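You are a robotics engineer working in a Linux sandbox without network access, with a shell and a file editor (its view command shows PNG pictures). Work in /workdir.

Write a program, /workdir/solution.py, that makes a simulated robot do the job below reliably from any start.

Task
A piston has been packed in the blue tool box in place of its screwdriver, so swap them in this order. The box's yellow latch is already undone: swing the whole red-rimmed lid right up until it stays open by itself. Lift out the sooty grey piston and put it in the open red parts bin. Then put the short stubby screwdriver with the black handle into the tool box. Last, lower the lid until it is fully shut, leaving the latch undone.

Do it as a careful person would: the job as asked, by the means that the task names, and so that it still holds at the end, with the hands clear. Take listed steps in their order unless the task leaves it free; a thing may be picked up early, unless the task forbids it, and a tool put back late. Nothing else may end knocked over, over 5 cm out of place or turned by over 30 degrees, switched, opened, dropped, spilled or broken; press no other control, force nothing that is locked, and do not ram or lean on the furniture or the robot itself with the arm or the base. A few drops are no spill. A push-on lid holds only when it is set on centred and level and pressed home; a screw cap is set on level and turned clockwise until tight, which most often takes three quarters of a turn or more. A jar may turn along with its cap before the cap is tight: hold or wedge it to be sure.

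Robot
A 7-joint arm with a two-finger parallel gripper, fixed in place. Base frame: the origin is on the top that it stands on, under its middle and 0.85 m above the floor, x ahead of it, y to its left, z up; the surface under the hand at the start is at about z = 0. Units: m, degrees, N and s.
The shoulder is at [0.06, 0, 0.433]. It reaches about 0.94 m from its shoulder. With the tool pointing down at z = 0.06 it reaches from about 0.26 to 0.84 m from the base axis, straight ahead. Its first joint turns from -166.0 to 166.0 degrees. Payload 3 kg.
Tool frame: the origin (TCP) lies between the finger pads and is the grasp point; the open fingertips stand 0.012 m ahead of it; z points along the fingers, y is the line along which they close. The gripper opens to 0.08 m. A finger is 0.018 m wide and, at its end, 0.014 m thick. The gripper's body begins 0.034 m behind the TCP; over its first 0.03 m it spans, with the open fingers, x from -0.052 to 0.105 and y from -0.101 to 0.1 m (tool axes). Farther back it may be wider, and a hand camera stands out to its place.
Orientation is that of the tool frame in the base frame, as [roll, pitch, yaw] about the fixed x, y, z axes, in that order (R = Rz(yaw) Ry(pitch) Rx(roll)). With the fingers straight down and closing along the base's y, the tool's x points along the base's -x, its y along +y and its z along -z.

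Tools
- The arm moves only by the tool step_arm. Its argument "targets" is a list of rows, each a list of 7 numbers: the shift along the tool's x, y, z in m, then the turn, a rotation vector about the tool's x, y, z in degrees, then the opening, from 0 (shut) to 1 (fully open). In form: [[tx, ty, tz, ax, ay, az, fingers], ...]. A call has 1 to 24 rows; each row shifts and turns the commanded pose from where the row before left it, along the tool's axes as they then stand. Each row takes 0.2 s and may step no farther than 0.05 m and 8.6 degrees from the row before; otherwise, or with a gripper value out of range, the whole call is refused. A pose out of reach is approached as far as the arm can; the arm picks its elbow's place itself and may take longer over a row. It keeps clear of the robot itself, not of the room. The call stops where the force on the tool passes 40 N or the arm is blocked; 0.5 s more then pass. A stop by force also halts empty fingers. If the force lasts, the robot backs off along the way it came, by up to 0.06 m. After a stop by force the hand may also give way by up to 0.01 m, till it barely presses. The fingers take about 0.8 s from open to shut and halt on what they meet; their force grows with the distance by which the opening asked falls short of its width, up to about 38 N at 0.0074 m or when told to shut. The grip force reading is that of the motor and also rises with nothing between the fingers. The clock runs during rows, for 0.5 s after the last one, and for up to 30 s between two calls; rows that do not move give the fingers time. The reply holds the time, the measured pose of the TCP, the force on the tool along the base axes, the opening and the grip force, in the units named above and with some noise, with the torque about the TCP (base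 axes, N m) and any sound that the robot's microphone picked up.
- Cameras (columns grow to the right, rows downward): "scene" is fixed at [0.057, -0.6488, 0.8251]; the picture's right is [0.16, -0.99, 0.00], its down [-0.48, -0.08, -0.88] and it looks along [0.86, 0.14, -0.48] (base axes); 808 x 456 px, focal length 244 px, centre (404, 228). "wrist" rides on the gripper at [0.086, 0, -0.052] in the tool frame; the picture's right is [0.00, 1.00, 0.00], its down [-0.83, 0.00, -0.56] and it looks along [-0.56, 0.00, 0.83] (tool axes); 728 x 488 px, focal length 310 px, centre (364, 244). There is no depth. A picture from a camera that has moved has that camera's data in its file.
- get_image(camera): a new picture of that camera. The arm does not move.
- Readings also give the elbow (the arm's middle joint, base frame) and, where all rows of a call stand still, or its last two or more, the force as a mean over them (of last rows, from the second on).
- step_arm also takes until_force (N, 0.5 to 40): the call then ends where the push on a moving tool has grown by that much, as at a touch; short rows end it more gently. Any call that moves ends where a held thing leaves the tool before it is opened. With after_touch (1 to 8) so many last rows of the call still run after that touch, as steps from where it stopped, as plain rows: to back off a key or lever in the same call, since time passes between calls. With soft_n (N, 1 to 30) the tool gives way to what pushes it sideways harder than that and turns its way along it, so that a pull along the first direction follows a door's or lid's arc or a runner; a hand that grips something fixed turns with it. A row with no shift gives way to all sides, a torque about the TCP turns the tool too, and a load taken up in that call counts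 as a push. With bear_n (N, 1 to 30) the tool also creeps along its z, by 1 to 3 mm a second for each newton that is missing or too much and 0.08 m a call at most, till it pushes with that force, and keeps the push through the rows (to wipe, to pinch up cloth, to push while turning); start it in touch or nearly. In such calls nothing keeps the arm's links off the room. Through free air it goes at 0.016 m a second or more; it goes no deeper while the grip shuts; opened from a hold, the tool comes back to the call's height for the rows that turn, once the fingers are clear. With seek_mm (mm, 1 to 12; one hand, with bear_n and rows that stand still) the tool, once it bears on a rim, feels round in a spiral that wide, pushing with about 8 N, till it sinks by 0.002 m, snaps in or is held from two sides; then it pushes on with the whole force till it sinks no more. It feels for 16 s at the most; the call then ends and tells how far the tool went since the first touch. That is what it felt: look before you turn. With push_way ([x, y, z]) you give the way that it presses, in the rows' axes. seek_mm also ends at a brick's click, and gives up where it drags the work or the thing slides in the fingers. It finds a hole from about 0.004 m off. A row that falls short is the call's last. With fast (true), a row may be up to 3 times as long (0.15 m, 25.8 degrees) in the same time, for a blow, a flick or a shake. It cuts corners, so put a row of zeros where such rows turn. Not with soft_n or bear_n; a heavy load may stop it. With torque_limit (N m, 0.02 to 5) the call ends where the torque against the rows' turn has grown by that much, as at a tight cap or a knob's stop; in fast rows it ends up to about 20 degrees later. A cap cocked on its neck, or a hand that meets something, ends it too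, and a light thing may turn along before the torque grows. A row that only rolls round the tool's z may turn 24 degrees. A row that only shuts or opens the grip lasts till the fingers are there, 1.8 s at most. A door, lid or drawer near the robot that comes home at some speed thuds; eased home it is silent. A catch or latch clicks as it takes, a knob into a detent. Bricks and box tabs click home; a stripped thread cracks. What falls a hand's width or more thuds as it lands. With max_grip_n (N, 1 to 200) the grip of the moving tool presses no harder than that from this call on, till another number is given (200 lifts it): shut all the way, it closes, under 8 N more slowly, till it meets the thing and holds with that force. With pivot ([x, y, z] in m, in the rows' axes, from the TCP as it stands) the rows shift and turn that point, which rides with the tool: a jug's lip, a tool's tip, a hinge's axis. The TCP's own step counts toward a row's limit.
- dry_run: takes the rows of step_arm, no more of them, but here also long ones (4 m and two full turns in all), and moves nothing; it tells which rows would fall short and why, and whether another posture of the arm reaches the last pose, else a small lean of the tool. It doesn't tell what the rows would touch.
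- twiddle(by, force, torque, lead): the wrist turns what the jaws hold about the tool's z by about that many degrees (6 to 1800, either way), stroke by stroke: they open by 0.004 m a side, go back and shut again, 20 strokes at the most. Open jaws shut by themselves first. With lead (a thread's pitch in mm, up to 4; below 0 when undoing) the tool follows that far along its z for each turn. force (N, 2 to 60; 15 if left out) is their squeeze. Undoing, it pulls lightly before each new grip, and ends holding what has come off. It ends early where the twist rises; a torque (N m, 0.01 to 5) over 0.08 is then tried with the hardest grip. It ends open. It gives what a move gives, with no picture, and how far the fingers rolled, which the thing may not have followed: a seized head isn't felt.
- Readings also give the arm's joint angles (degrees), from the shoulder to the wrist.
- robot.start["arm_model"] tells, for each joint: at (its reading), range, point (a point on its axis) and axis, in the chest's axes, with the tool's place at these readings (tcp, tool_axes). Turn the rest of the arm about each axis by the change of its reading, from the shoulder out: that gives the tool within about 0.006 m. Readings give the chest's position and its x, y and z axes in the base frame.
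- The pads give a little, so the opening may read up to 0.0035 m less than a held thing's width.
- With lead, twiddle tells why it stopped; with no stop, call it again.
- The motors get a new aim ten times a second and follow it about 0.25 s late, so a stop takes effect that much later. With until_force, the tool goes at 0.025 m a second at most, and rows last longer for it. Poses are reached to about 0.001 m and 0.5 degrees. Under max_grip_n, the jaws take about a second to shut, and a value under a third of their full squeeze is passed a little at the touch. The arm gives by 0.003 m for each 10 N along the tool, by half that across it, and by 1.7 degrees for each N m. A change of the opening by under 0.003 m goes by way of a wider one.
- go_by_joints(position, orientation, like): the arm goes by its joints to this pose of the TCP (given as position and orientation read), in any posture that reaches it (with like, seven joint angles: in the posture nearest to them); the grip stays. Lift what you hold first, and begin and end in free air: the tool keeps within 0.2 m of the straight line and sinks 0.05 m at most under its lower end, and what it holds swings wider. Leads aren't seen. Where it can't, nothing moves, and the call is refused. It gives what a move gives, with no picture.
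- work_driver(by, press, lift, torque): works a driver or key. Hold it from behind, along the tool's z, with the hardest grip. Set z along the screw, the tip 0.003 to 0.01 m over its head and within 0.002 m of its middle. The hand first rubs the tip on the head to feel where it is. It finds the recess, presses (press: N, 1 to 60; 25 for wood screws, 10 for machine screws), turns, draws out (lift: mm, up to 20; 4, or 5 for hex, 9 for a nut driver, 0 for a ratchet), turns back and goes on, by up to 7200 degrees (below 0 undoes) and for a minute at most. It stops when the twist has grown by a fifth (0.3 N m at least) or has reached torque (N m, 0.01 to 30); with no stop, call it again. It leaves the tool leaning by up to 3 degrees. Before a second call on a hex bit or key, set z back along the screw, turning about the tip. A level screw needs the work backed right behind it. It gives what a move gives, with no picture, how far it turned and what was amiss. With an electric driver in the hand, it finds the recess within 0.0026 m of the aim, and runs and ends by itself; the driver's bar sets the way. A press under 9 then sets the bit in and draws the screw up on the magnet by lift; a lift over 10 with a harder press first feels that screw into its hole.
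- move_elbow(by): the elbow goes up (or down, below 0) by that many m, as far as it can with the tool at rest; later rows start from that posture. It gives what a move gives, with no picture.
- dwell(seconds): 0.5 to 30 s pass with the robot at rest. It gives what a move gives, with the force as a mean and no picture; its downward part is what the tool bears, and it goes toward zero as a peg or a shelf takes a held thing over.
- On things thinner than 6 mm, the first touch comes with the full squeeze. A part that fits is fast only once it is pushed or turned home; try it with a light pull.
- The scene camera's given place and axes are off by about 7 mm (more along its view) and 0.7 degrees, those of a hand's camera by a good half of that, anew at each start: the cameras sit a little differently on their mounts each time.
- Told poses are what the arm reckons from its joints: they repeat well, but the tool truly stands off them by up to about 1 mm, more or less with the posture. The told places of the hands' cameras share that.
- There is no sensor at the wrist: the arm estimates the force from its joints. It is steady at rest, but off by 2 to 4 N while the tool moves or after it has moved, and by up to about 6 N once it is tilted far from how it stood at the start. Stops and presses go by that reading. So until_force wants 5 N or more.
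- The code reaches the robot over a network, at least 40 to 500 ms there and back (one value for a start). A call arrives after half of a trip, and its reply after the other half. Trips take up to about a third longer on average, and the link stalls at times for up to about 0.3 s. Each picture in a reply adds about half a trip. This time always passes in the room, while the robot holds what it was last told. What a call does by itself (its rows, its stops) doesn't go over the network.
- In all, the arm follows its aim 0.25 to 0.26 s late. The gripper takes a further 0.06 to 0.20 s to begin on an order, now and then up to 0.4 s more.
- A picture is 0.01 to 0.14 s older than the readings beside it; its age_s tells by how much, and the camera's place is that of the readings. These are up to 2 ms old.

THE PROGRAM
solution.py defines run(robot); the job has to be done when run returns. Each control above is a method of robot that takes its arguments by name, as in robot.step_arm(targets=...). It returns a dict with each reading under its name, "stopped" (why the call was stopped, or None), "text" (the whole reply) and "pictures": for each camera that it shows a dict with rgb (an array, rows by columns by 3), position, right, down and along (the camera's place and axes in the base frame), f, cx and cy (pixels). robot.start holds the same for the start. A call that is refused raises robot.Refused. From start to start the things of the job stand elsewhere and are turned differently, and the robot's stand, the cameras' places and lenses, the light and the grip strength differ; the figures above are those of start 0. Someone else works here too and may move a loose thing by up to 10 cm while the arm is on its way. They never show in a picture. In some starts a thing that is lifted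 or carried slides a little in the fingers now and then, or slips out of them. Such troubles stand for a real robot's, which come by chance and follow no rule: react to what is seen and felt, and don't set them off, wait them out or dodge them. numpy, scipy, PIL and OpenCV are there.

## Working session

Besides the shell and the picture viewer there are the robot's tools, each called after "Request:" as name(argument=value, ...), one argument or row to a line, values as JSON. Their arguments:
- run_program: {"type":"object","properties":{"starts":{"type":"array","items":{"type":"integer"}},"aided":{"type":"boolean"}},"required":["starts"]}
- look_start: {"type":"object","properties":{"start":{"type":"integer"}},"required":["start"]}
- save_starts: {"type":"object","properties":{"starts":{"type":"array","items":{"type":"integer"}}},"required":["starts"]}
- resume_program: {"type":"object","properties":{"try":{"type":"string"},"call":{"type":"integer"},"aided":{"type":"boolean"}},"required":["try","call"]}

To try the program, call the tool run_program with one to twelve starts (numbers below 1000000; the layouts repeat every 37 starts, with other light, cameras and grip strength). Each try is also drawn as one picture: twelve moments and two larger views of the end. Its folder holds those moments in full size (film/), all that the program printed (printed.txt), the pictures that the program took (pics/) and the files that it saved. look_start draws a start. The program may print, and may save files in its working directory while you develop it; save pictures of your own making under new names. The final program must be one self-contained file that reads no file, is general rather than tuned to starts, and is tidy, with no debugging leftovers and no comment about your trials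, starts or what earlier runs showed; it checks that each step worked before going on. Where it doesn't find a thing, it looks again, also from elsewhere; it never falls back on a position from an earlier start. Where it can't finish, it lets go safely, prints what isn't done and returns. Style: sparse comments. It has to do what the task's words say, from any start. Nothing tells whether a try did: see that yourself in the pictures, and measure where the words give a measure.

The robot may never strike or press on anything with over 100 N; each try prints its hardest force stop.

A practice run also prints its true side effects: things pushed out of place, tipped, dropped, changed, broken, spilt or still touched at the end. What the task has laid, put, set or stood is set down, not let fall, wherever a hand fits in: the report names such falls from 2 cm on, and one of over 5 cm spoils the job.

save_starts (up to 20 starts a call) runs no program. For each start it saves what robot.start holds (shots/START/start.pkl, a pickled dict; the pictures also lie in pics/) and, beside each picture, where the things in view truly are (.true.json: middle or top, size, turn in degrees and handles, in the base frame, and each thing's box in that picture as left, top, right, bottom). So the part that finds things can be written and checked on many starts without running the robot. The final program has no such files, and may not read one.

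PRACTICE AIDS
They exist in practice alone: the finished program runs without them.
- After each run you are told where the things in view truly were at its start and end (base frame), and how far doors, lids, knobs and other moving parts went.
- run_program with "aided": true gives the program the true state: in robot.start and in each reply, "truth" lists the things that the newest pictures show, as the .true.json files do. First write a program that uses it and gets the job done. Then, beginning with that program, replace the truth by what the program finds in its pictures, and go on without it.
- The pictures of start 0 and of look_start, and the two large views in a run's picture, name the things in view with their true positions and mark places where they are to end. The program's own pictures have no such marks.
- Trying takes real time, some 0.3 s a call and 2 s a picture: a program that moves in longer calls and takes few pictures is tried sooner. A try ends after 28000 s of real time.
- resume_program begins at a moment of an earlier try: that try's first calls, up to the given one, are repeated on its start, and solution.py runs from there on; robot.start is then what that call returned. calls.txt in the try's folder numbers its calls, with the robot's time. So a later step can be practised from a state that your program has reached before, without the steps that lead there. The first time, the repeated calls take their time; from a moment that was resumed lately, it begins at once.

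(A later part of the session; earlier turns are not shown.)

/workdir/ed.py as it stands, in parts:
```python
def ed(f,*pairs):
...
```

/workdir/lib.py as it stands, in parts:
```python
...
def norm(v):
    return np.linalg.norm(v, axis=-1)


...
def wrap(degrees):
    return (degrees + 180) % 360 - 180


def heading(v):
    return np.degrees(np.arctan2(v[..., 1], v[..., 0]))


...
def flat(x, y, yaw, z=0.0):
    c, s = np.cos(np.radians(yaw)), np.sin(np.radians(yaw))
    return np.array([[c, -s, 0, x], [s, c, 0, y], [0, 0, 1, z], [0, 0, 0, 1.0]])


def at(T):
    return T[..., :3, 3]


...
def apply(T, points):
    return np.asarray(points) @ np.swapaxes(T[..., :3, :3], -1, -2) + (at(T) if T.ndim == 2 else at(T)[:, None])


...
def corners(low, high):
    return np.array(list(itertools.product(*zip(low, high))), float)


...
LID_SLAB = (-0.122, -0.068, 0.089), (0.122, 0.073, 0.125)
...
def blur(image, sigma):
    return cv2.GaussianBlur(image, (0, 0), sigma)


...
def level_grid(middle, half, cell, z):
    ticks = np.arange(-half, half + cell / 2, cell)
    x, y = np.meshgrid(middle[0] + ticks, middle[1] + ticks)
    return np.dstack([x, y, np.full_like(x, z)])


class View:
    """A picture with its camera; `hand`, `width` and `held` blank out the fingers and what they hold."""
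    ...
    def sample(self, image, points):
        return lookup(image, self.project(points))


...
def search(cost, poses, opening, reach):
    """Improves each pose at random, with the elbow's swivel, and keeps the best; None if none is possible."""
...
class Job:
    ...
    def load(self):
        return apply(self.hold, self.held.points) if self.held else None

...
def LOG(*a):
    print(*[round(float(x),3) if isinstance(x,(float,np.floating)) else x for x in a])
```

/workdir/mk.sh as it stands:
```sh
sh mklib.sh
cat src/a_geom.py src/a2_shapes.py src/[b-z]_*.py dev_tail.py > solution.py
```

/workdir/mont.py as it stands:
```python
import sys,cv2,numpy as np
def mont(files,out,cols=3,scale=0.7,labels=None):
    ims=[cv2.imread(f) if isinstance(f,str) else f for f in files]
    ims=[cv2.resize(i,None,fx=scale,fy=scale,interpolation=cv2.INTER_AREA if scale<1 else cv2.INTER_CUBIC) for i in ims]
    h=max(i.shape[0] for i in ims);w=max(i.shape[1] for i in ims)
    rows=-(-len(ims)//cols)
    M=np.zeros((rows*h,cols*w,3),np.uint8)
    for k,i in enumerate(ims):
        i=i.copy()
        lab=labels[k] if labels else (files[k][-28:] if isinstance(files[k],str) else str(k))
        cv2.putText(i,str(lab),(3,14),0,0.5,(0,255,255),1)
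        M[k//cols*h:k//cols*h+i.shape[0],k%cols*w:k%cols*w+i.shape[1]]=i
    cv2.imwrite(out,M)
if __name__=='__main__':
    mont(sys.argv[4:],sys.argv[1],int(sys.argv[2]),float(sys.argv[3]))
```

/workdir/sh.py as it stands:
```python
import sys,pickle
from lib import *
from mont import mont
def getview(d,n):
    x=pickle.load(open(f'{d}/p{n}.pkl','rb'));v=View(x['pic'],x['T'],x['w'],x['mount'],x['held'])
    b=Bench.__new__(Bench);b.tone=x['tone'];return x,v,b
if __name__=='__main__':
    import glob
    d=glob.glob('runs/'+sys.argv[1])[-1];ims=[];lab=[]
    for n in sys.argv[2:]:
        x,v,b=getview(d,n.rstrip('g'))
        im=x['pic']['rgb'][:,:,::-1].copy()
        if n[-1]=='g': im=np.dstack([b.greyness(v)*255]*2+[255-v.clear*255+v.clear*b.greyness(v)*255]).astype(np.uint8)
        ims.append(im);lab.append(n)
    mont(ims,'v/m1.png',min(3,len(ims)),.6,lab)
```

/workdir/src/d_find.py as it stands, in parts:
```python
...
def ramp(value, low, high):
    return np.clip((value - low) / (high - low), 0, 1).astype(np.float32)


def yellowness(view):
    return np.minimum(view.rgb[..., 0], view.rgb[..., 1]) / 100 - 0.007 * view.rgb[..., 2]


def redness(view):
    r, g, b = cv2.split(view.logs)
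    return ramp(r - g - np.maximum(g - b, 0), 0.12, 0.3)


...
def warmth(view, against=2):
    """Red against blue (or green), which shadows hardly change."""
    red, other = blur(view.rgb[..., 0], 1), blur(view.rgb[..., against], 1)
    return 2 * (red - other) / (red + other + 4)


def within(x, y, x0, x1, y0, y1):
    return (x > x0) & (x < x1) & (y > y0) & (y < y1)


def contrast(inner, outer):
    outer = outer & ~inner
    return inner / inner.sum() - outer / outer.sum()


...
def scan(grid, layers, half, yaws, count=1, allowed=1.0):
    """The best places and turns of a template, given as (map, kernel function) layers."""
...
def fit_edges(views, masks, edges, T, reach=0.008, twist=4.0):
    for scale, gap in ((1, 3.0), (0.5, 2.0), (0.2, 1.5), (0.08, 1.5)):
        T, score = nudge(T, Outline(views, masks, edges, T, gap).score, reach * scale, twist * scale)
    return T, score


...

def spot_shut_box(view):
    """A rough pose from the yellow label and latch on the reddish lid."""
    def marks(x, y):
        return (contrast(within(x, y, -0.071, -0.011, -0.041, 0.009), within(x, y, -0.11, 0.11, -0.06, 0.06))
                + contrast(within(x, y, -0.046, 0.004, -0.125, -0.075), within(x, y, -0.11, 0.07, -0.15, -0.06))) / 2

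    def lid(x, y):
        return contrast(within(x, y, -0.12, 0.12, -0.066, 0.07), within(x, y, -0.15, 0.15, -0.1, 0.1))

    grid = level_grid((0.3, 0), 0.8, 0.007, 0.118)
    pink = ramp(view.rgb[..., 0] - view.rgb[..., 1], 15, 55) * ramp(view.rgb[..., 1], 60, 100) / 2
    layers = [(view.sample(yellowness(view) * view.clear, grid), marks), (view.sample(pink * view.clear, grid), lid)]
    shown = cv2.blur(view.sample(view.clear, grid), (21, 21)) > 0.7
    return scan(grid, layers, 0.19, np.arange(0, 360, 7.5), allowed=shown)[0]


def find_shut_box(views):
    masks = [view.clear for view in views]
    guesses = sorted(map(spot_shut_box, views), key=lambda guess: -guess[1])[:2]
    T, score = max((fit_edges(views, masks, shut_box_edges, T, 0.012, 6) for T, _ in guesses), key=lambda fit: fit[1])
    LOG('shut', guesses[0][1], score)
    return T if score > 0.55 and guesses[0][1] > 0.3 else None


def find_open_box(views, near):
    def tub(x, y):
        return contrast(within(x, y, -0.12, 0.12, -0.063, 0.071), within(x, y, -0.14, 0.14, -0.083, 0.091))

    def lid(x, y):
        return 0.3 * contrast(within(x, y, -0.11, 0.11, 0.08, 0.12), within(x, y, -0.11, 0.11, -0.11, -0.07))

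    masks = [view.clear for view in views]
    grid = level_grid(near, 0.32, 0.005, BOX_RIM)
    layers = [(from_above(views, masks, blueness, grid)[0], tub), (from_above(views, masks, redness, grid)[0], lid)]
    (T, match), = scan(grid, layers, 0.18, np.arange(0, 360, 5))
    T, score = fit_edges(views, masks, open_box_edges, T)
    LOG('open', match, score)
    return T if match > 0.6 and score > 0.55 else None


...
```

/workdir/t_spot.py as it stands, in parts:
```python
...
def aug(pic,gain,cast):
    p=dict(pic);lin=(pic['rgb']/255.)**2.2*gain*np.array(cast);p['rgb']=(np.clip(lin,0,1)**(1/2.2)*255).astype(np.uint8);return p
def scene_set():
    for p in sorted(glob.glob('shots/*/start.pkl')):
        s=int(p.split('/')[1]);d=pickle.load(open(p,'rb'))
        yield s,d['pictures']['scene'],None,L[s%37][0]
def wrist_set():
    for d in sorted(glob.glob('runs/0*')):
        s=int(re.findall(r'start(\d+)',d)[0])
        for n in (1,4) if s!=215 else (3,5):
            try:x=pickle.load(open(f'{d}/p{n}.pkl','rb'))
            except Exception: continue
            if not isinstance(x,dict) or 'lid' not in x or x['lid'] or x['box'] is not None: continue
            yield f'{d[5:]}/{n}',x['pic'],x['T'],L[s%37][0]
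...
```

```bash
cd /workdir && cp -r src src_bak3 && cat > e.py <<'E'
from ed import ed
ed('d_find.py',
'''    return np.minimum(view.rgb[..., 0], view.rgb[..., 1]) / 100 - 0.007 * view.rgb[..., 2]
''','''    r, g, b = cv2.split(view.logs)
    return ramp(g - b - np.abs(r - g), 0.05, 0.3) * ramp(view.rgb[..., 1], 90, 150)
''',
('def spot_shut_box(view):','def find_open_box'),
'''def spot_shut_box(view):
    """Likely poses with their scores, the best first, from the yellow label and latch on the pale reddish lid."""
    def marks(x, y):
        return (contrast(within(x, y, -0.071, -0.011, -0.041, 0.009), within(x, y, -0.11, 0.11, -0.06, 0.06))
                + contrast(within(x, y, -0.046, 0.004, -0.125, -0.075), within(x, y, -0.11, 0.07, -0.15, -0.06))) / 2

    def lid(x, y):
        return contrast(within(x, y, -0.12, 0.12, -0.066, 0.07), within(x, y, -0.15, 0.15, -0.1, 0.1)) / 2

    grid = level_grid((0.3, 0), 0.8, 0.007, 0.118)
    pink = ramp(warmth(view, 1), 0, 0.08) * ramp(view.rgb[..., 1], 60, 220)
    layers = [(view.sample(yellowness(view) * view.clear, grid), marks), (view.sample(pink * view.clear, grid), lid)]
    shown = cv2.blur(view.sample(view.clear, grid), (21, 21)) > 0.7
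    fits = [(*fit_edges([view], [view.clear], shut_box_edges, T, 0.012, 6), match)
            for T, match in scan(grid, layers, 0.19, np.arange(0, 360, 7.5), 4, shown)]
    return sorted(fits, key=lambda fit: -fit[1] - fit[2])


def find_shut_box(view):
    T, score, match = spot_shut_box(view)[0]
    LOG('shut', match, score)
    return T if score > 0.55 and match > 0.3 else None


''')
E
cat ed.py; python e.py; sh mk.sh; sed -n 128,160p src/d_find.py
cat > t_spot2.py <<'E'
from t_spot import *
lib.LOG=lambda *a:None
which=sys.argv[1];rng=np.random.default_rng(0)
A={'id':(1,(1,1,1)),'hi':(1.6,(1,1,1)),'lo':(.55,(1,1,1)),'warm':(1,(1.2,1,.75)),'cool':(1,(.8,1,1.3))}
for an in sys.argv[2:]:
    R=[];t=time.time()
    for k,(s,pic,T,B) in enumerate(scene_set() if which=='scene' else wrist_set()):
        if an!='id' and k%2 and not re.search('213|215',str(s)): continue
        v=View(aug(pic,*A[an]),T)
        if which!='scene' and v.sample(v.clear,apply(B,corners(*LID_SLAB))).mean()<.5: continue
        F=spot_shut_box(v)
        ok=[norm(at(f[0])-at(B))<.035 and abs(wrap(heading(f[0][:3,0])-heading(B[:3,0])))<10 for f in F]
        bad=[f for f in F if norm(at(f[0])-at(B))>.06]
        R.append((ok[0],F[0][1],F[0][2],max([f[1] for f in bad]+[0]),max([f[2] for f in bad]+[0])))
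        if not ok[0] or F[0][1]<(.57 if which!='scene' else .4) or F[0][2]<.4: print('  ',an,s,[(int(o),round(float(f[1]),2),round(float(f[2]),2),int(1000*norm(at(f[0])-at(B)))) for o,f in zip(ok,F)][:3])
    R=np.array(R,float);g=R[R[:,0]>0]
    print(which,an,len(R),'ok',len(g),'edge',np.percentile(g[:,1],[0,5,50]).round(2),'match',np.percentile(g[:,2],[0,5,50]).round(2),'false edge',np.percentile(R[:,3],[50,95,100]).round(2),'false match',np.percentile(R[:,4],[50,95,100]).round(2),'t',round((time.time()-t)/len(R),2),flush=True)
E
(python t_spot2.py scene id > o1.txt &  python t_spot2.py wrist id > o2.txt; wait); cat o1.txt o2.txt
```

```text
def ed(f,*pairs):
    p='/workdir/src/'+f;s=open(p).read()
    for a,b in zip(pairs[::2],pairs[1::2]):
        if isinstance(a,tuple):
            i=s.index(a[0]);j=s.index(a[1],i+1) if a[1] else len(s);s=s[:i]+b+s[j:]
        else:
            assert a in s,a
            s=s.replace(a,b)
    open(p,'w').write(s)


def shut_box_edges(view, T):
    shell = np.vstack([corners((-0.121, -0.066, 0.089), (0.121, 0.073, 0.097)),
                       corners((-0.114, -0.06, 0.1), (0.114, 0.065, 0.122))])
    return (silhouette(view, T, shell) + rectangle(-0.071, -0.011, -0.041, 0.009, 0.124) * 2
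            + polyline((-0.046, -0.068, 0.106), (-0.046, -0.116, 0.1), (0.004, -0.116, 0.1), (0.004, -0.068, 0.106)) * 2)


def open_box_edges(view, T):
    hinge_edge = polyline((-0.118, 0.0745, 0.089), (0.118, 0.0745, 0.089))
    return silhouette(view, T, BOX_HULL) + hinge_edge


def bin_edges(view, T):
    (w, n, h), low, post, back = BIN_SIZE, BIN_FRONT, 0.062, 0.115
    edges = polyline((-post, -n, low), (-post, -n, h), (-w, -n, h), (-w, back, h), (w, back, h), (w, -n, h),
                     (post, -n, h), (post, -n, low), (-post, -n, low))
    feet = silhouette(view, T, corners((-w + 0.002, -n + 0.002, 0), (w - 0.002, n - 0.002, h)))
    return edges + [(a, b) for a, b in feet if min(a[2], b[2]) < h]


def spot_shut_box(view):
    """Likely poses with their scores, the best first, from the yellow label and latch on the pale reddish lid."""
    def marks(x, y):
        return (contrast(within(x, y, -0.071, -0.011, -0.041, 0.009), within(x, y, -0.11, 0.11, -0.06, 0.06))
                + contrast(within(x, y, -0.046, 0.004, -0.125, -0.075), within(x, y, -0.11, 0.07, -0.15, -0.06))) / 2

    def lid(x, y):
        return contrast(within(x, y, -0.12, 0.12, -0.066, 0.07), within(x, y, -0.15, 0.15, -0.1, 0.1)) / 2

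    grid = level_grid((0.3, 0), 0.8, 0.007, 0.118)
    pink = ramp(warmth(view, 1), 0, 0.08) * ramp(view.rgb[..., 1], 60, 220)
   id 1004 [(0, 0.75, 0.86, 38), (0, 0.63, 0.6, 32), (0, 0.53, 0.54, 110)]
   id 1066 [(0, 0.64, 0.5, 257), (0, 0.61, 0.51, 196), (0, 0.57, 0.48, 191)]
   id 1082 [(0, 0.65, 0.65, 7), (0, 0.44, 0.68, 76), (0, 0.4, 0.69, 86)]
   id 215 [(0, 0.59, 0.54, 450), (0, 0.5, 0.61, 388), (0, 0.49, 0.51, 321)]
   id 28 [(0, 0.9, 0.98, 41), (0, 0.64, 0.77, 110), (0, 0.64, 0.69, 38)]
scene id 137 ok 132 edge [0.72 0.8  0.88] match [0.68 0.96 1.08] false edge [0.56 0.65 0.66] false match [0.76 0.82 0.85] t 0.46
   id 015_start6/4 [(0, 0.32, 0.15, 150), (0, 0.31, 0.16, 427), (0, 0.31, 0.13, 189)]
   id 016_start7/4 [(0, 0.32, 0.53, 86), (0, 0.3, 0.51, 107), (0, 0.3, 0.49, 114)]
   id 025_start138/4 [(0, 0.32, 0.54, 103), (0, 0.36, 0.49, 75), (0, 0.29, 0.47, 125)]
   id 026_start117/1 [(1, 0.52, 0.79, 4), (0, 0.29, 0.66, 118), (0, 0.31, 0.48, 50)]
   id 026_start117/4 [(0, 0.34, 0.15, 128), (0, 0.29, 0.18, 153), (0, 0.29, 0.16, 171)]
   id 026_start129/4 [(0, 0.29, 0.15, 144), (0, 0.25, 0.16, 196), (0, 0.23, 0.15, 141)]
   id 036_start194/4 [(0, 0.34, 0.17, 195), (0, 0.3, 0.17, 426), (0, 0.18, 0.19, 167)]
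   id 036_start204/4 [(0, 0.35, 0.53, 98), (0, 0.33, 0.49, 74), (0, 0.33, 0.46, 118)]
   id 036_start210/4 [(0, 0.32, 0.25, 438), (0, 0.26, 0.22, 183), (0, 0.26, 0.2, 413)]
   id 040_start217/4 [(0, 0.3, 0.2, 134), (0, 0.29, 0.18, 191), (0, 0.27, 0.14, 426)]
wrist id 191 ok 182 edge [0.52 0.6  0.75] match [0.49 0.7  0.92] false edge [0.35 0.42 0.5 ] false match [0.72 0.83 0.87] t 0.42
```

```bash
cd /workdir && cat > t_v.py <<'E'
from sh import *
ims=[];lab=[]
for s in (1004,1066,1082,215):
    ims.append(cv2.imread(f'shots/{s}/pics/000_scene.png'));lab.append(str(s))
for d,n in (('015_start6',4),('016_start7',4),('026_start117',1),('026_start117',4),('036_start210',4)):
    ims.append(getview('runs/'+d,n)[0]['pic']['rgb'][:,:,::-1].copy());lab.append(d+' %d'%n)
mont(ims,'v/m1.png',3,.62,lab)
E
python t_v.py; head -12 runs/026_start117/log.txt
```

```text
0 guess 0.4590 0.0050 0.0000 0.9889
3 look 1 0.4590 0.0046 0.3194 0.9000
3 shut 0.6000 0.5163
7 elbow 0.0000 0.0622
7 look 2 0.4201 -0.0004 0.3597 -0.1134
7 guess 0.4520 -0.0020 0.0000 0.6577
9 look 3 0.4515 -0.0021 0.3197 -0.1805
9 shut 0.7115 0.5630
13 look 4 0.6806 0.0768 0.3035 -0.2108
18 elbow 0.0000 0.9434
18 look 5 0.7499 -0.0236 0.3041 89.8
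22 look 6 0.4532 -0.0198 0.2998 88.2
```

View /workdir/v/m1.png

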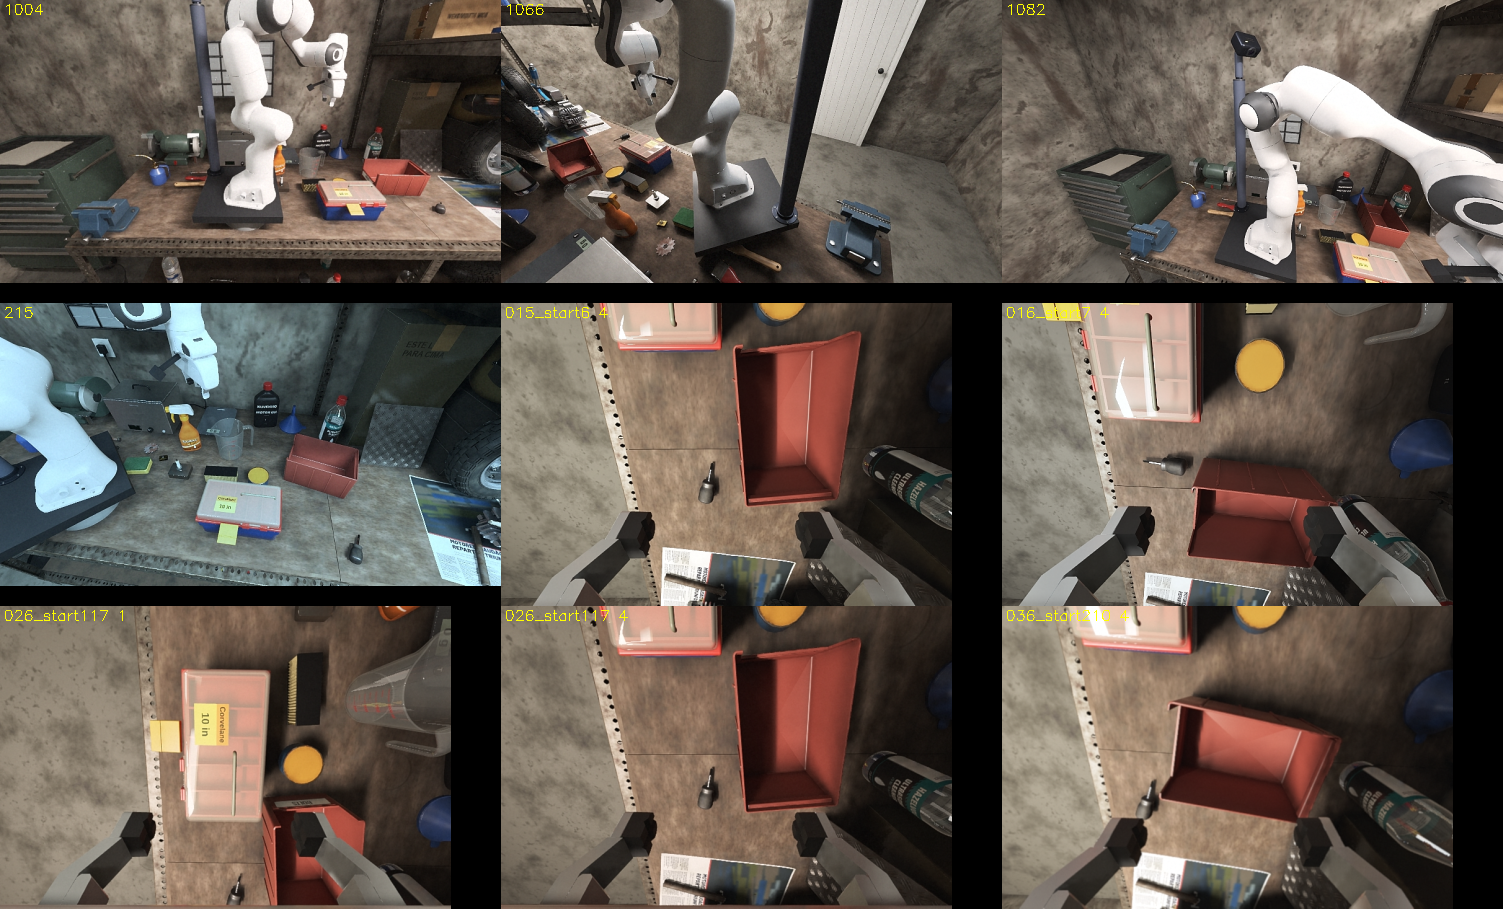

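```bash
cd /workdir && cat > e.py <<'E'
from ed import ed
ed('d_find.py',
('def yellowness','def redness'),'',
('''    grid = level_grid((0.3, 0), 0.8, 0.007, 0.118)''','''    shown = cv2.blur'''),
'''    grid = level_grid((0.3, 0), 0.8, 0.007, 0.118)
    r, g, b = cv2.split(view.logs - np.median(view.logs, (0, 1)))
    yellow = ramp(g - b - np.maximum(r - g, -0.15), 0.08, 0.33) * ramp(g, 0, 0.4)
    pink = ramp(r - g, -0.15, -0.05) * ramp(r, -0.2, 0.9)
    layers = [(view.sample(yellow * view.clear, grid), marks), (view.sample(pink * view.clear, grid), lid)]
''')
E
python e.py; grep -n yellowness src/*.py; sh mk.sh
sed -i 's/corners(\*LID_SLAB))).mean()<.5/corners(*LID_SLAB))).mean()<.6/' t_spot2.py
(python t_spot2.py scene id hi lo warm cool > o1.txt &  python t_spot2.py wrist id hi lo warm cool > o2.txt; wait); cat o1.txt o2.txt
```

```text
   id 1004 [(0, 0.75, 0.73, 38), (0, 0.54, 0.51, 40), (0, 0.49, 0.52, 402)]
   id 1066 [(0, 0.64, 0.52, 257), (0, 0.6, 0.52, 195), (0, 0.58, 0.49, 231)]
   id 1082 [(0, 0.61, 0.68, 12), (0, 0.59, 0.59, 5), (0, 0.44, 0.66, 76)]
   id 1089 [(0, 0.53, 0.59, 35), (0, 0.53, 0.52, 420), (0, 0.54, 0.51, 7)]
   id 28 [(0, 0.9, 1.01, 41), (0, 0.61, 0.8, 101), (0, 0.75, 0.64, 38)]
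scene id 137 ok 132 edge [0.75 0.8  0.88] match [0.49 0.8  1.07] false edge [0.56 0.65 0.66] false match [0.77 0.85 0.9 ] t 0.35
   hi 1025 [(0, 0.53, 0.53, 361), (0, 0.55, 0.49, 341), (0, 0.51, 0.5, 314)]
   hi 1039 [(0, 0.64, 0.48, 415), (0, 0.59, 0.51, 423), (0, 0.51, 0.57, 383)]
   hi 1043 [(0, 0.61, 0.59, 2), (0, 0.52, 0.53, 34), (0, 0.48, 0.56, 70)]
   hi 1089 [(0, 0.53, 0.58, 420), (0, 0.5, 0.55, 417), (0, 0.49, 0.53, 370)]
   hi 2 [(0, 0.54, 0.57, 346), (0, 0.49, 0.59, 361), (0, 0.51, 0.57, 400)]
   hi 21 [(0, 0.58, 0.57, 19), (0, 0.63, 0.51, 9), (0, 0.51, 0.53, 63)]
   hi 215 [(0, 0.6, 0.65, 450), (0, 0.5, 0.72, 389), (0, 0.51, 0.64, 15)]
scene hi 70 ok 63 edge [0.72 0.76 0.83] match [0.51 0.7  1.04] false edge [0.55 0.64 0.65] false match [0.74 0.8  0.87] t 0.33
   lo 1089 [(0, 0.53, 0.59, 35), (0, 0.54, 0.51, 7), (0, 0.52, 0.51, 420)]
scene lo 70 ok 69 edge [0.75 0.81 0.88] match [0.65 0.8  1.07] false edge [0.54 0.64 0.66] false match [0.77 0.83 0.89] t 0.33
   warm 1089 [(0, 0.52, 0.6, 69), (0, 0.54, 0.58, 420), (0, 0.47, 0.56, 67)]
scene warm 70 ok 69 edge [0.76 0.81 0.88] match [0.78 0.93 1.07] false edge [0.55 0.65 0.67] false match [0.78 0.84 0.9 ] t 0.33
   cool 1089 [(0, 0.52, 0.59, 35), (0, 0.53, 0.53, 420), (0, 0.53, 0.51, 7)]
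scene cool 70 ok 69 edge [0.75 0.81 0.88] match [0.65 0.8  1.07] false edge [0.55 0.65 0.66] false match [0.77 0.84 0.9 ] t 0.33
   id 019_start31/1 [(0, 0.43, 0.41, 8), (0, 0.31, 0.33, 84), (0, 0.28, 0.34, 60)]
   id 026_start117/1 [(1, 0.52, 0.76, 4), (0, 0.29, 0.63, 118), (0, 0.37, 0.47, 71)]
   id 036_start202/1 [(0, 0.38, 0.38, 23), (0, 0.37, 0.3, 82), (0, 0.29, 0.3, 113)]
   id 036_start210/1 [(0, 0.39, 0.4, 23), (0, 0.33, 0.34, 87), (0, 0.29, 0.35, 62)]
wrist id 182 ok 179 edge [0.52 0.61 0.76] match [0.43 0.56 0.94] false edge [0.35 0.42 0.5 ] false match [0.72 0.83 0.85] t 0.34
   hi 015_start16/1 [(0, 0.43, 0.41, 28), (0, 0.37, 0.37, 108), (0, 0.36, 0.36, 62)]
   hi 015_start6/1 [(0, 0.43, 0.34, 98), (0, 0.39, 0.38, 30), (0, 0.34, 0.34, 52)]
   hi 016_start7/1 [(0, 0.45, 0.45, 7), (0, 0.33, 0.37, 63), (0, 0.31, 0.38, 89)]
   hi 019_start31/1 [(0, 0.45, 0.4, 7), (0, 0.33, 0.33, 84), (0, 0.3, 0.34, 52)]
   hi 023_start51/1 [(0, 0.42, 0.36, 26), (0, 0.36, 0.31, 97), (0, 0.33, 0.29, 72)]
   hi 025_start138/1 [(0, 0.36, 0.39, 28), (0, 0.32, 0.36, 60), (0, 0.31, 0.35, 101)]
   hi 026_start117/1 [(1, 0.49, 0.75, 4), (0, 0.28, 0.63, 122), (0, 0.3, 0.48, 23)]
   hi 026_start129/1 [(0, 0.32, 0.3, 27), (0, 0.35, 0.25, 102), (0, 0.3, 0.27, 58)]
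   hi 026_start148/1 [(1, 0.53, 0.6, 6), (0, 0.26, 0.43, 118), (0, 0.28, 0.36, 103)]
   hi 036_start194/1 [(0, 0.39, 0.35, 30), (0, 0.32, 0.3, 70), (0, 0.31, 0.3, 101)]
   hi 036_start202/1 [(0, 0.36, 0.33, 22), (0, 0.37, 0.29, 82), (0, 0.33, 0.29, 89)]
   hi 036_start204/1 [(0, 0.36, 0.31, 32), (0, 0.28, 0.27, 67), (0, 0.3, 0.25, 95)]
   hi 036_start210/1 [(0, 0.43, 0.39, 3), (0, 0.33, 0.34, 85), (0, 0.31, 0.33, 136)]
   hi 040_start213/1 [(0, 0.43, 0.29, 6), (0, 0.32, 0.27, 136), (0, 0.3, 0.27, 69)]
   hi 040_start215/3 [(1, 0.54, 0.58, 5), (0, 0.24, 0.52, 117), (0, 0.27, 0.48, 174)]
   hi 040_start215/5 [(0, 0.32, 0.5, 200), (0, 0.26, 0.51, 248), (0, 0.25, 0.5, 240)]
wrist hi 98 ok 85 edge [0.49 0.58 0.72] match [0.45 0.59 0.88] false edge [0.33 0.38 0.43] false match [0.65 0.72 0.76] t 0.33
   lo 019_start31/1 [(0, 0.42, 0.41, 8), (0, 0.31, 0.33, 84), (0, 0.28, 0.34, 56)]
   lo 026_start117/1 [(1, 0.52, 0.75, 4), (0, 0.28, 0.62, 118), (0, 0.37, 0.47, 71)]
   lo 036_start202/1 [(0, 0.38, 0.37, 23), (0, 0.35, 0.3, 80), (0, 0.28, 0.3, 112)]
   lo 036_start210/1 [(0, 0.38, 0.4, 23), (0, 0.32, 0.34, 87), (0, 0.3, 0.35, 60)]
wrist lo 98 ok 95 edge [0.52 0.59 0.74] match [0.44 0.49 0.88] false edge [0.33 0.38 0.43] false match [0.65 0.73 0.74] t 0.33
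   warm 026_start117/1 [(1, 0.52, 0.77, 4), (0, 0.29, 0.66, 118), (0, 0.29, 0.5, 26)]
   warm 040_start215/5 [(0, 0.37, 0.49, 211), (0, 0.27, 0.5, 248), (0, 0.26, 0.5, 240)]
wrist warm 98 ok 97 edge [0.52 0.59 0.74] match [0.41 0.6  0.9 ] false edge [0.33 0.38 0.43] false match [0.68 0.74 0.75] t 0.36
   cool 019_start31/1 [(0, 0.45, 0.41, 7), (0, 0.31, 0.33, 84), (0, 0.28, 0.34, 56)]
   cool 026_start117/1 [(1, 0.52, 0.76, 4), (0, 0.29, 0.63, 118), (0, 0.37, 0.47, 71)]
   cool 026_start129/1 [(1, 0.56, 0.56, 5), (0, 0.27, 0.41, 124), (0, 0.25, 0.34, 67)]
   cool 036_start202/1 [(0, 0.38, 0.38, 23), (0, 0.35, 0.3, 80), (0, 0.29, 0.3, 113)]
   cool 036_start210/1 [(0, 0.38, 0.4, 23), (0, 0.33, 0.34, 85), (0, 0.28, 0.35, 61)]
   cool 040_start215/5 [(0, 0.33, 0.47, 200), (0, 0.3, 0.47, 217), (0, 0.27, 0.49, 248)]
wrist cool 98 ok 94 edge [0.52 0.6  0.74] match [0.43 0.49 0.89] false edge [0.33 0.39 0.44] false match [0.66 0.73 0.75] t 0.33
```

```bash
cd /workdir && cat > t_v.py <<'E'
from sh import *
ims=[];lab=[]
P=[(str(s),pickle.load(open(f'shots/{s}/start.pkl','rb'))['pictures']['scene']) for s in (1089,)]
P+=[(d,getview('runs/'+d,n)[0]['pic']) for d,n in (('019_start31',1),('036_start202',1),('040_start215',5))]
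for nm,p in P:
    v=View(p);r,g,b=cv2.split(v.logs-np.median(v.logs,(0,1)))
    y=g - b - np.maximum(r - g, -0.15)
    ims+=[p['rgb'][:,:,::-1].copy(),np.dstack([ramp(y,-.3,.5)*255]*3).astype(np.uint8),np.dstack([ramp(g,0,.4)*255]*3).astype(np.uint8)];lab+=[nm,'y','g'];print(nm,np.exp(np.median(v.logs,(0,1))))
mont(ims,'v/m1.png',3,.6,lab)
E
python t_v.py
```

```text
1089 [108.28935  97.62781  84.3224 ]
019_start31 [156.13875  145.05214  126.127174]
036_start202 [166.20059  142.5331   113.117424]
040_start215 [131.7172  109.55664  99.81754]
```

View /workdir/v/m1.png

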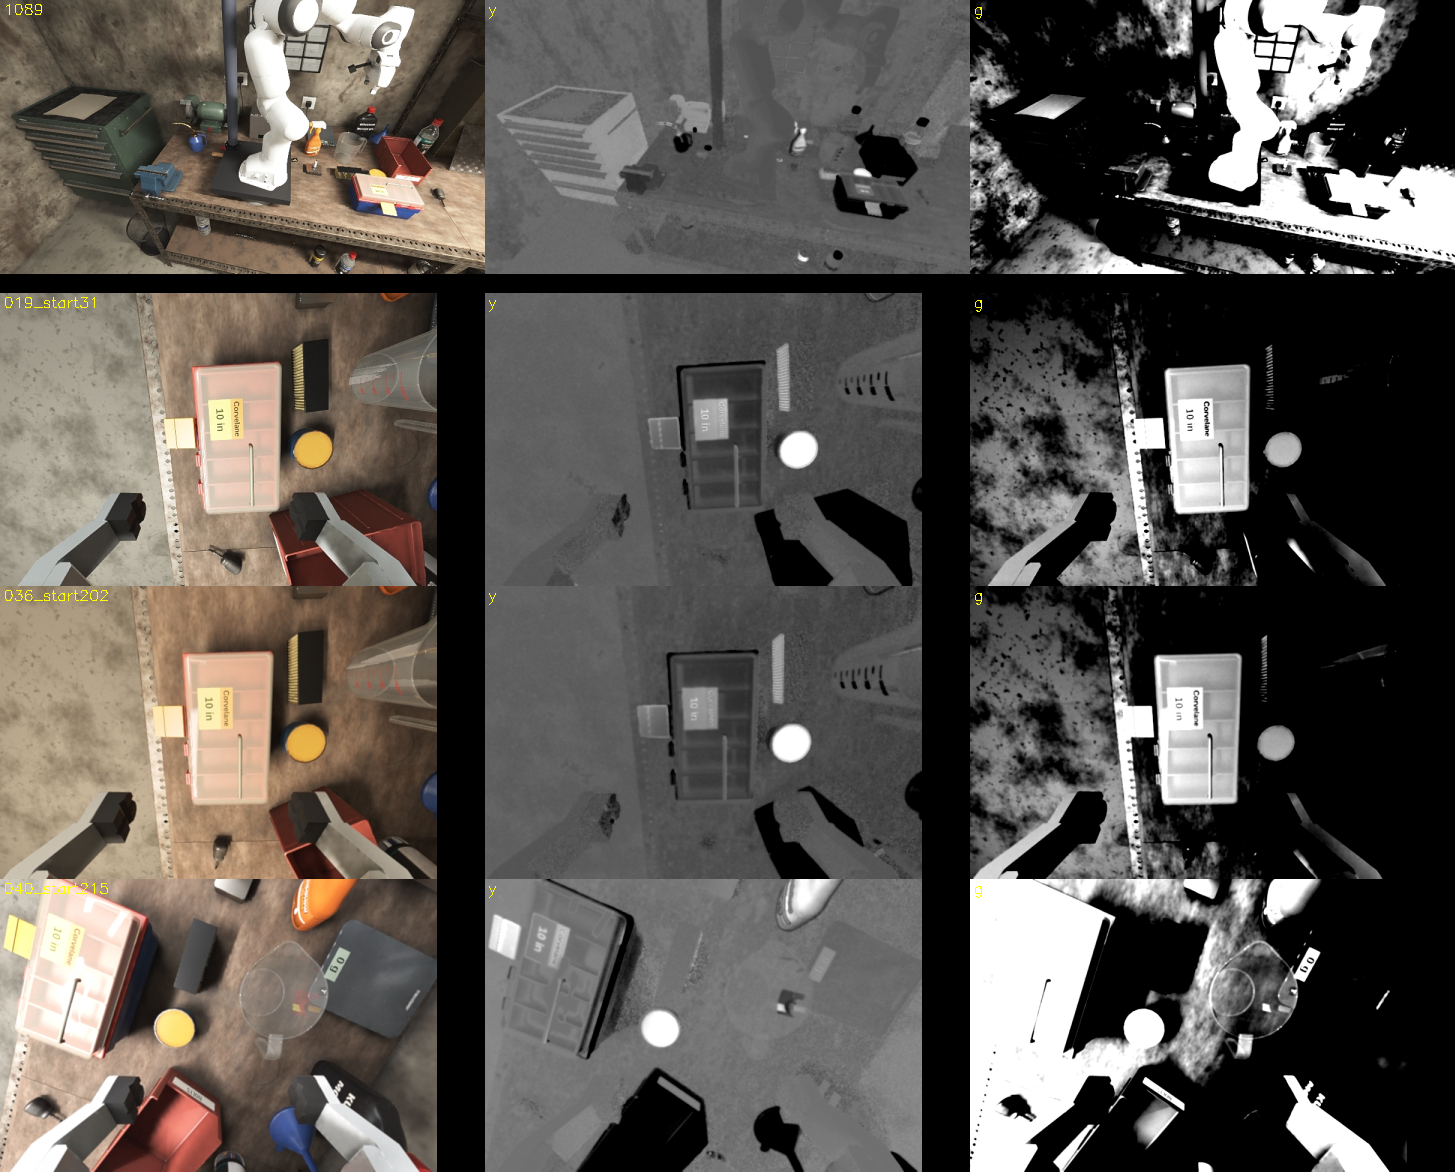

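```bash
cd /workdir && cat > e.py <<'E'
from ed import ed
ed('d_find.py',
('''    yellow = ramp(g - b''','''    layers = [(view'''),
'''    yellow = ramp(2 * g - r - b, -0.1, 0.2) * ramp(r - g, 0.15, 0) * ramp(g, 0.1, 0.5)
    pink = ramp(r - g, -0.2, -0.08) * ramp(r, -0.3, 0.6)
''',
('''    fits = [(*fit_edges([view]''','''def find_open_box'''),
'''    fits = [(*fit_edges([view], [view.clear], shut_box_edges, T @ flat(0, 0, yaw), 0.012, 6), match)
            for T, match in scan(grid, layers, 0.19, np.arange(0, 360, 7.5), 5, shown) for yaw in (0, 180)]
    return sorted(fits, key=lambda fit: -fit[1] - 0.3 * fit[2])


def find_shut_box(view):
    T, score, match = spot_shut_box(view)[0]
    LOG('shut', match, score)
    return T if score > 0.55 and match > 0.3 else None


''')
E
python e.py; sh mk.sh
(python t_spot2.py scene id hi lo warm cool > o1.txt &  python t_spot2.py wrist id hi lo warm cool > o2.txt; wait); cat o1.txt o2.txt
```

```text
   id 1004 [(0, 0.75, 0.92, 38), (0, 0.58, 0.92, 46), (0, 0.57, 0.66, 33)]
   id 1066 [(0, 0.48, 0.4, 22), (0, 0.49, 0.34, 47), (0, 0.47, 0.4, 23)]
   id 28 [(0, 0.9, 0.98, 41), (0, 0.66, 0.98, 45), (0, 0.75, 0.65, 38)]
scene id 137 ok 134 edge [0.72 0.8  0.88] match [0.69 0.9  1.05] false edge [0.56 0.65 0.72] false match [0.67 0.75 0.79] t 0.47
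   hi 1089 [(0, 0.56, 0.54, 55), (0, 0.54, 0.54, 33), (0, 0.49, 0.47, 16)]
scene hi 70 ok 69 edge [0.68 0.75 0.82] match [0.56 0.77 1.04] false edge [0.55 0.64 0.65] false match [0.69 0.76 0.81] t 0.47
scene lo 70 ok 70 edge [0.72 0.8  0.88] match [0.78 0.89 1.02] false edge [0.56 0.64 0.66] false match [0.68 0.76 0.79] t 0.44
scene warm 70 ok 70 edge [0.75 0.81 0.88] match [0.78 0.9  1.06] false edge [0.56 0.65 0.67] false match [0.69 0.76 0.81] t 0.45
scene cool 70 ok 70 edge [0.71 0.8  0.88] match [0.77 0.89 1.03] false edge [0.56 0.65 0.66] false match [0.68 0.76 0.79] t 0.45
   id 026_start117/1 [(1, 0.52, 0.78, 4), (0, 0.36, 0.78, 4), (0, 0.32, 0.53, 31)]
   id 040_start215/5 [(0, 0.33, 0.57, 204), (0, 0.28, 0.5, 79), (0, 0.25, 0.57, 210)]
wrist id 182 ok 181 edge [0.52 0.62 0.76] match [0.67 0.78 0.89] false edge [0.35 0.41 0.5 ] false match [0.62 0.75 0.78] t 0.47
   hi 015_start6/1 [(1, 0.53, 0.39, 6), (0, 0.42, 0.39, 5), (0, 0.36, 0.27, 69)]
   hi 019_start31/1 [(1, 0.71, 0.31, 4), (0, 0.45, 0.31, 7), (0, 0.32, 0.28, 66)]
   hi 026_start117/1 [(1, 0.49, 0.77, 4), (0, 0.37, 0.77, 4), (0, 0.35, 0.48, 70)]
   hi 026_start129/1 [(1, 0.48, 0.25, 5), (0, 0.4, 0.25, 5), (0, 0.3, 0.19, 58)]
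   hi 026_start148/1 [(1, 0.53, 0.78, 6), (0, 0.4, 0.78, 7), (0, 0.26, 0.55, 118)]
   hi 036_start194/1 [(1, 0.5, 0.26, 1), (0, 0.39, 0.26, 5), (0, 0.32, 0.19, 66)]
   hi 036_start204/1 [(1, 0.56, 0.43, 5), (0, 0.43, 0.43, 10), (0, 0.36, 0.27, 57)]
   hi 040_start213/1 [(0, 0.43, 0.26, 6), (1, 0.33, 0.26, 16), (0, 0.29, 0.22, 68)]
   hi 040_start215/3 [(1, 0.54, 0.5, 5), (0, 0.4, 0.5, 4), (0, 0.31, 0.45, 46)]
   hi 040_start215/5 [(0, 0.33, 0.54, 204), (0, 0.26, 0.54, 248), (0, 0.26, 0.51, 251)]
wrist hi 98 ok 96 edge [0.48 0.54 0.71] match [0.25 0.41 0.88] false edge [0.33 0.39 0.42] false match [0.61 0.69 0.74] t 0.44
   lo 026_start117/1 [(1, 0.52, 0.78, 4), (0, 0.36, 0.78, 4), (0, 0.32, 0.53, 31)]
   lo 036_start202/1 [(1, 0.57, 0.67, 5), (0, 0.44, 0.67, 7), (0, 0.3, 0.4, 101)]
   lo 040_start215/5 [(0, 0.33, 0.56, 204), (0, 0.28, 0.5, 79), (0, 0.25, 0.56, 196)]
wrist lo 98 ok 97 edge [0.52 0.59 0.74] match [0.67 0.75 0.84] false edge [0.33 0.39 0.42] false match [0.58 0.68 0.71] t 0.45
   warm 026_start117/1 [(1, 0.52, 0.78, 4), (0, 0.36, 0.78, 4), (0, 0.32, 0.54, 31)]
   warm 040_start215/5 [(0, 0.33, 0.55, 204), (0, 0.33, 0.54, 120), (0, 0.26, 0.54, 118)]
wrist warm 98 ok 97 edge [0.52 0.59 0.74] match [0.64 0.77 0.86] false edge [0.33 0.4  0.43] false match [0.6  0.7  0.72] t 0.44
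   cool 026_start117/1 [(1, 0.52, 0.78, 4), (0, 0.36, 0.78, 4), (0, 0.32, 0.53, 31)]
   cool 026_start129/1 [(1, 0.56, 0.81, 5), (0, 0.42, 0.81, 4), (0, 0.27, 0.6, 124)]
   cool 040_start215/5 [(0, 0.33, 0.56, 204), (0, 0.28, 0.56, 80), (0, 0.25, 0.56, 210)]
wrist cool 98 ok 97 edge [0.52 0.6  0.74] match [0.66 0.75 0.84] false edge [0.33 0.39 0.42] false match [0.58 0.67 0.71] t 0.45
```

```bash
cd /workdir && cat > t_m.py <<'E'
import glob,numpy as np
R=[]
for d in sorted(glob.glob('runs/0*')):
    if int(d[5:8])<19: continue
    try:L=[l.split() for l in open(d+'/log.txt')]
    except Exception: continue
    g=lambda k,i:[float(l[i]) for l in L if len(l)>i and l[1]==k]
    o=g('open',3);om=g('open',2);b=g('bin',3);p=g('put',2);s=[x for x in g('shut',3) if x>.45];sn=[x for x in g('shut',3) if x<=.45]
    if o and b and p and s: R.append((d[5:],max(s),max(sn+[0]),np.median(o),np.median(om),max(b),np.median(b),min(p)))
for k,n in enumerate(['shut','shutneg','open','openmatch','binmax','binmed','putmin']):
    R.sort(key=lambda r:r[k+1]*(-1 if n=='shutneg' else 1));print(n,[(r[0][9:],round(float(r[k+1]),2)) for r in R[:6]],'median',R[len(R)//2][k+1])
E
python t_m.py
```

```text
shut [('207', 0.71), ('210', 0.72), ('138', 0.73), ('148', 0.74), ('116', 0.74), ('204', 0.74)] median 0.7879
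shutneg [('217', 0.41), ('35', 0.4), ('160', 0.38), ('123', 0.38), ('206', 0.38), ('27', 0.37)] median 0.3347
open [('123', 0.93), ('211', 0.93), ('200', 0.93), ('220', 0.93), ('138', 0.93), ('35', 0.94)] median 0.9442
openmatch [('123', 1.1), ('211', 1.1), ('200', 1.1), ('220', 1.1), ('138', 1.1), ('35', 1.1)] median 1.1
binmax [('138', 0.66), ('140', 0.72), ('134', 0.74), ('67', 0.74), ('97', 0.74), ('113', 0.78)] median 0.8817
binmed [('138', 0.65), ('97', 0.65), ('67', 0.67), ('114', 0.68), ('113', 0.7), ('140', 0.71)] median 0.8605
putmin [('206', 0.2), ('135', 0.5), ('144', 0.58), ('118', 0.59), ('193', 0.61), ('140', 0.61)] median 0.7176
```

```bash
cd /workdir && for d in runs/*start138 runs/*start97 runs/*start67 runs/*start114 runs/*start140; do echo $d; grep -E ' (bin|look) ' $d/log.txt | head -12 | cut -d' ' -f2-7 | tr '\n' ';'; echo; done
```

```text
runs/025_start138
look 1 0.5499 -0.0025 0.3203 -0.1000;look 2 0.4203 0.0005 0.3598 -0.0914;look 3 0.5150 0.0263 0.3199 3.1;look 4 0.6752 0.1145 0.3096 2.9;look 5 0.7508 0.0181 0.3103 93.1;look 6 0.5479 -0.0223 0.2999 89.7;bin 0.5461 0.6526 0.6526 0.8149 0.8150;look 7 0.7032 0.3306 0.3100 105.0;bin 0.4374 0.6587 0.6701 0.9195 0.9195;look 8 0.6216 0.2311 0.3101 134.9;bin 0.5417 0.6529 0.6525 0.9350 0.9347;look 9 0.7882 0.0916 0.3100 134.8;
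runs/022_start97
look 1 0.5289 -0.0160 0.3199 -1.6;look 2 0.6823 0.0592 0.3094 -1.7;look 3 0.7491 -0.0429 0.3098 88.2;look 4 0.5474 -0.0198 0.2990 89.1;bin 0.5094 0.6815 0.6859 0.7888 0.7891;look 5 0.7408 0.2837 0.3103 149.2;bin 0.4404 0.7427 0.6200 0.8533 0.8544;look 6 0.6727 0.2124 0.3093 149.2;bin 0.5340 0.6541 0.6079 0.8379 0.8381;look 7 0.8652 0.0077 0.3097 149.2;look 8 0.8666 -0.0073 0.1556 160.4;look 9 0.5509 -0.0194 0.2984 90.0;
runs/007_start67

runs/023_start67
look 1 0.3961 -0.3875 0.3206 -44.2;look 2 0.5424 -0.4179 0.3103 -44.4;look 3 0.5228 -0.5387 0.3103 45.6;look 4 0.3748 -0.3956 0.3000 44.8;bin 0.5451 0.7401 0.7402 0.8594 0.8589;look 5 0.6811 -0.4566 0.3097 -135.3;bin 0.4842 0.6609 0.6469 0.8531 0.8534;look 6 0.5867 -0.4540 0.3095 -135.3;bin 0.5739 0.6661 0.6505 0.8567 0.8572;look 7 0.5432 -0.6418 0.3101 134.9;look 8 0.3746 -0.4016 0.2999 44.8;look 9 0.3746 -0.4025 0.3011 45.1;
runs/025_start114
look 1 0.5430 -0.0156 0.3205 -1.8;look 2 0.6817 0.0600 0.3102 -1.7;look 3 0.7494 -0.0421 0.3105 88.2;look 4 0.5469 -0.0222 0.2996 89.5;bin 0.4973 0.6749 0.6754 0.8022 0.8021;look 5 0.7108 0.3256 0.3098 89.7;bin 0.4537 0.6801 0.6020 0.9369 0.9368;look 6 0.6157 0.2181 0.3100 149.7;bin 0.5492 0.9370 0.9370 0.6249 0.6591;look 7 0.7553 -0.0606 0.3101 149.7;look 8 0.5527 -0.0209 0.3001 89.3;look 9 0.5532 -0.0218 0.3017 89.6;
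runs/025_start140
look 1 0.5361 -0.0025 0.3199 -0.4807;look 2 0.6803 0.0779 0.3105 -0.2108;look 3 0.7500 -0.0228 0.3101 89.9;look 4 0.5481 -0.0220 0.2997 89.8;bin 0.5368 0.7176 0.7161 0.8269 0.8263;look 5 0.7920 0.1720 0.3101 -165.1;bin 0.4748 0.6848 0.5800 0.8999 0.9003;look 6 0.7061 0.1195 0.3101 -165.1;bin 0.5826 0.7062 0.6913 0.9053 0.9051;look 7 0.6574 0.1526 0.3108 -165.1;look 8 0.5493 -0.0202 0.3004 90.0;look 9 0.5486 -0.0192 0.3006 89.8;
```

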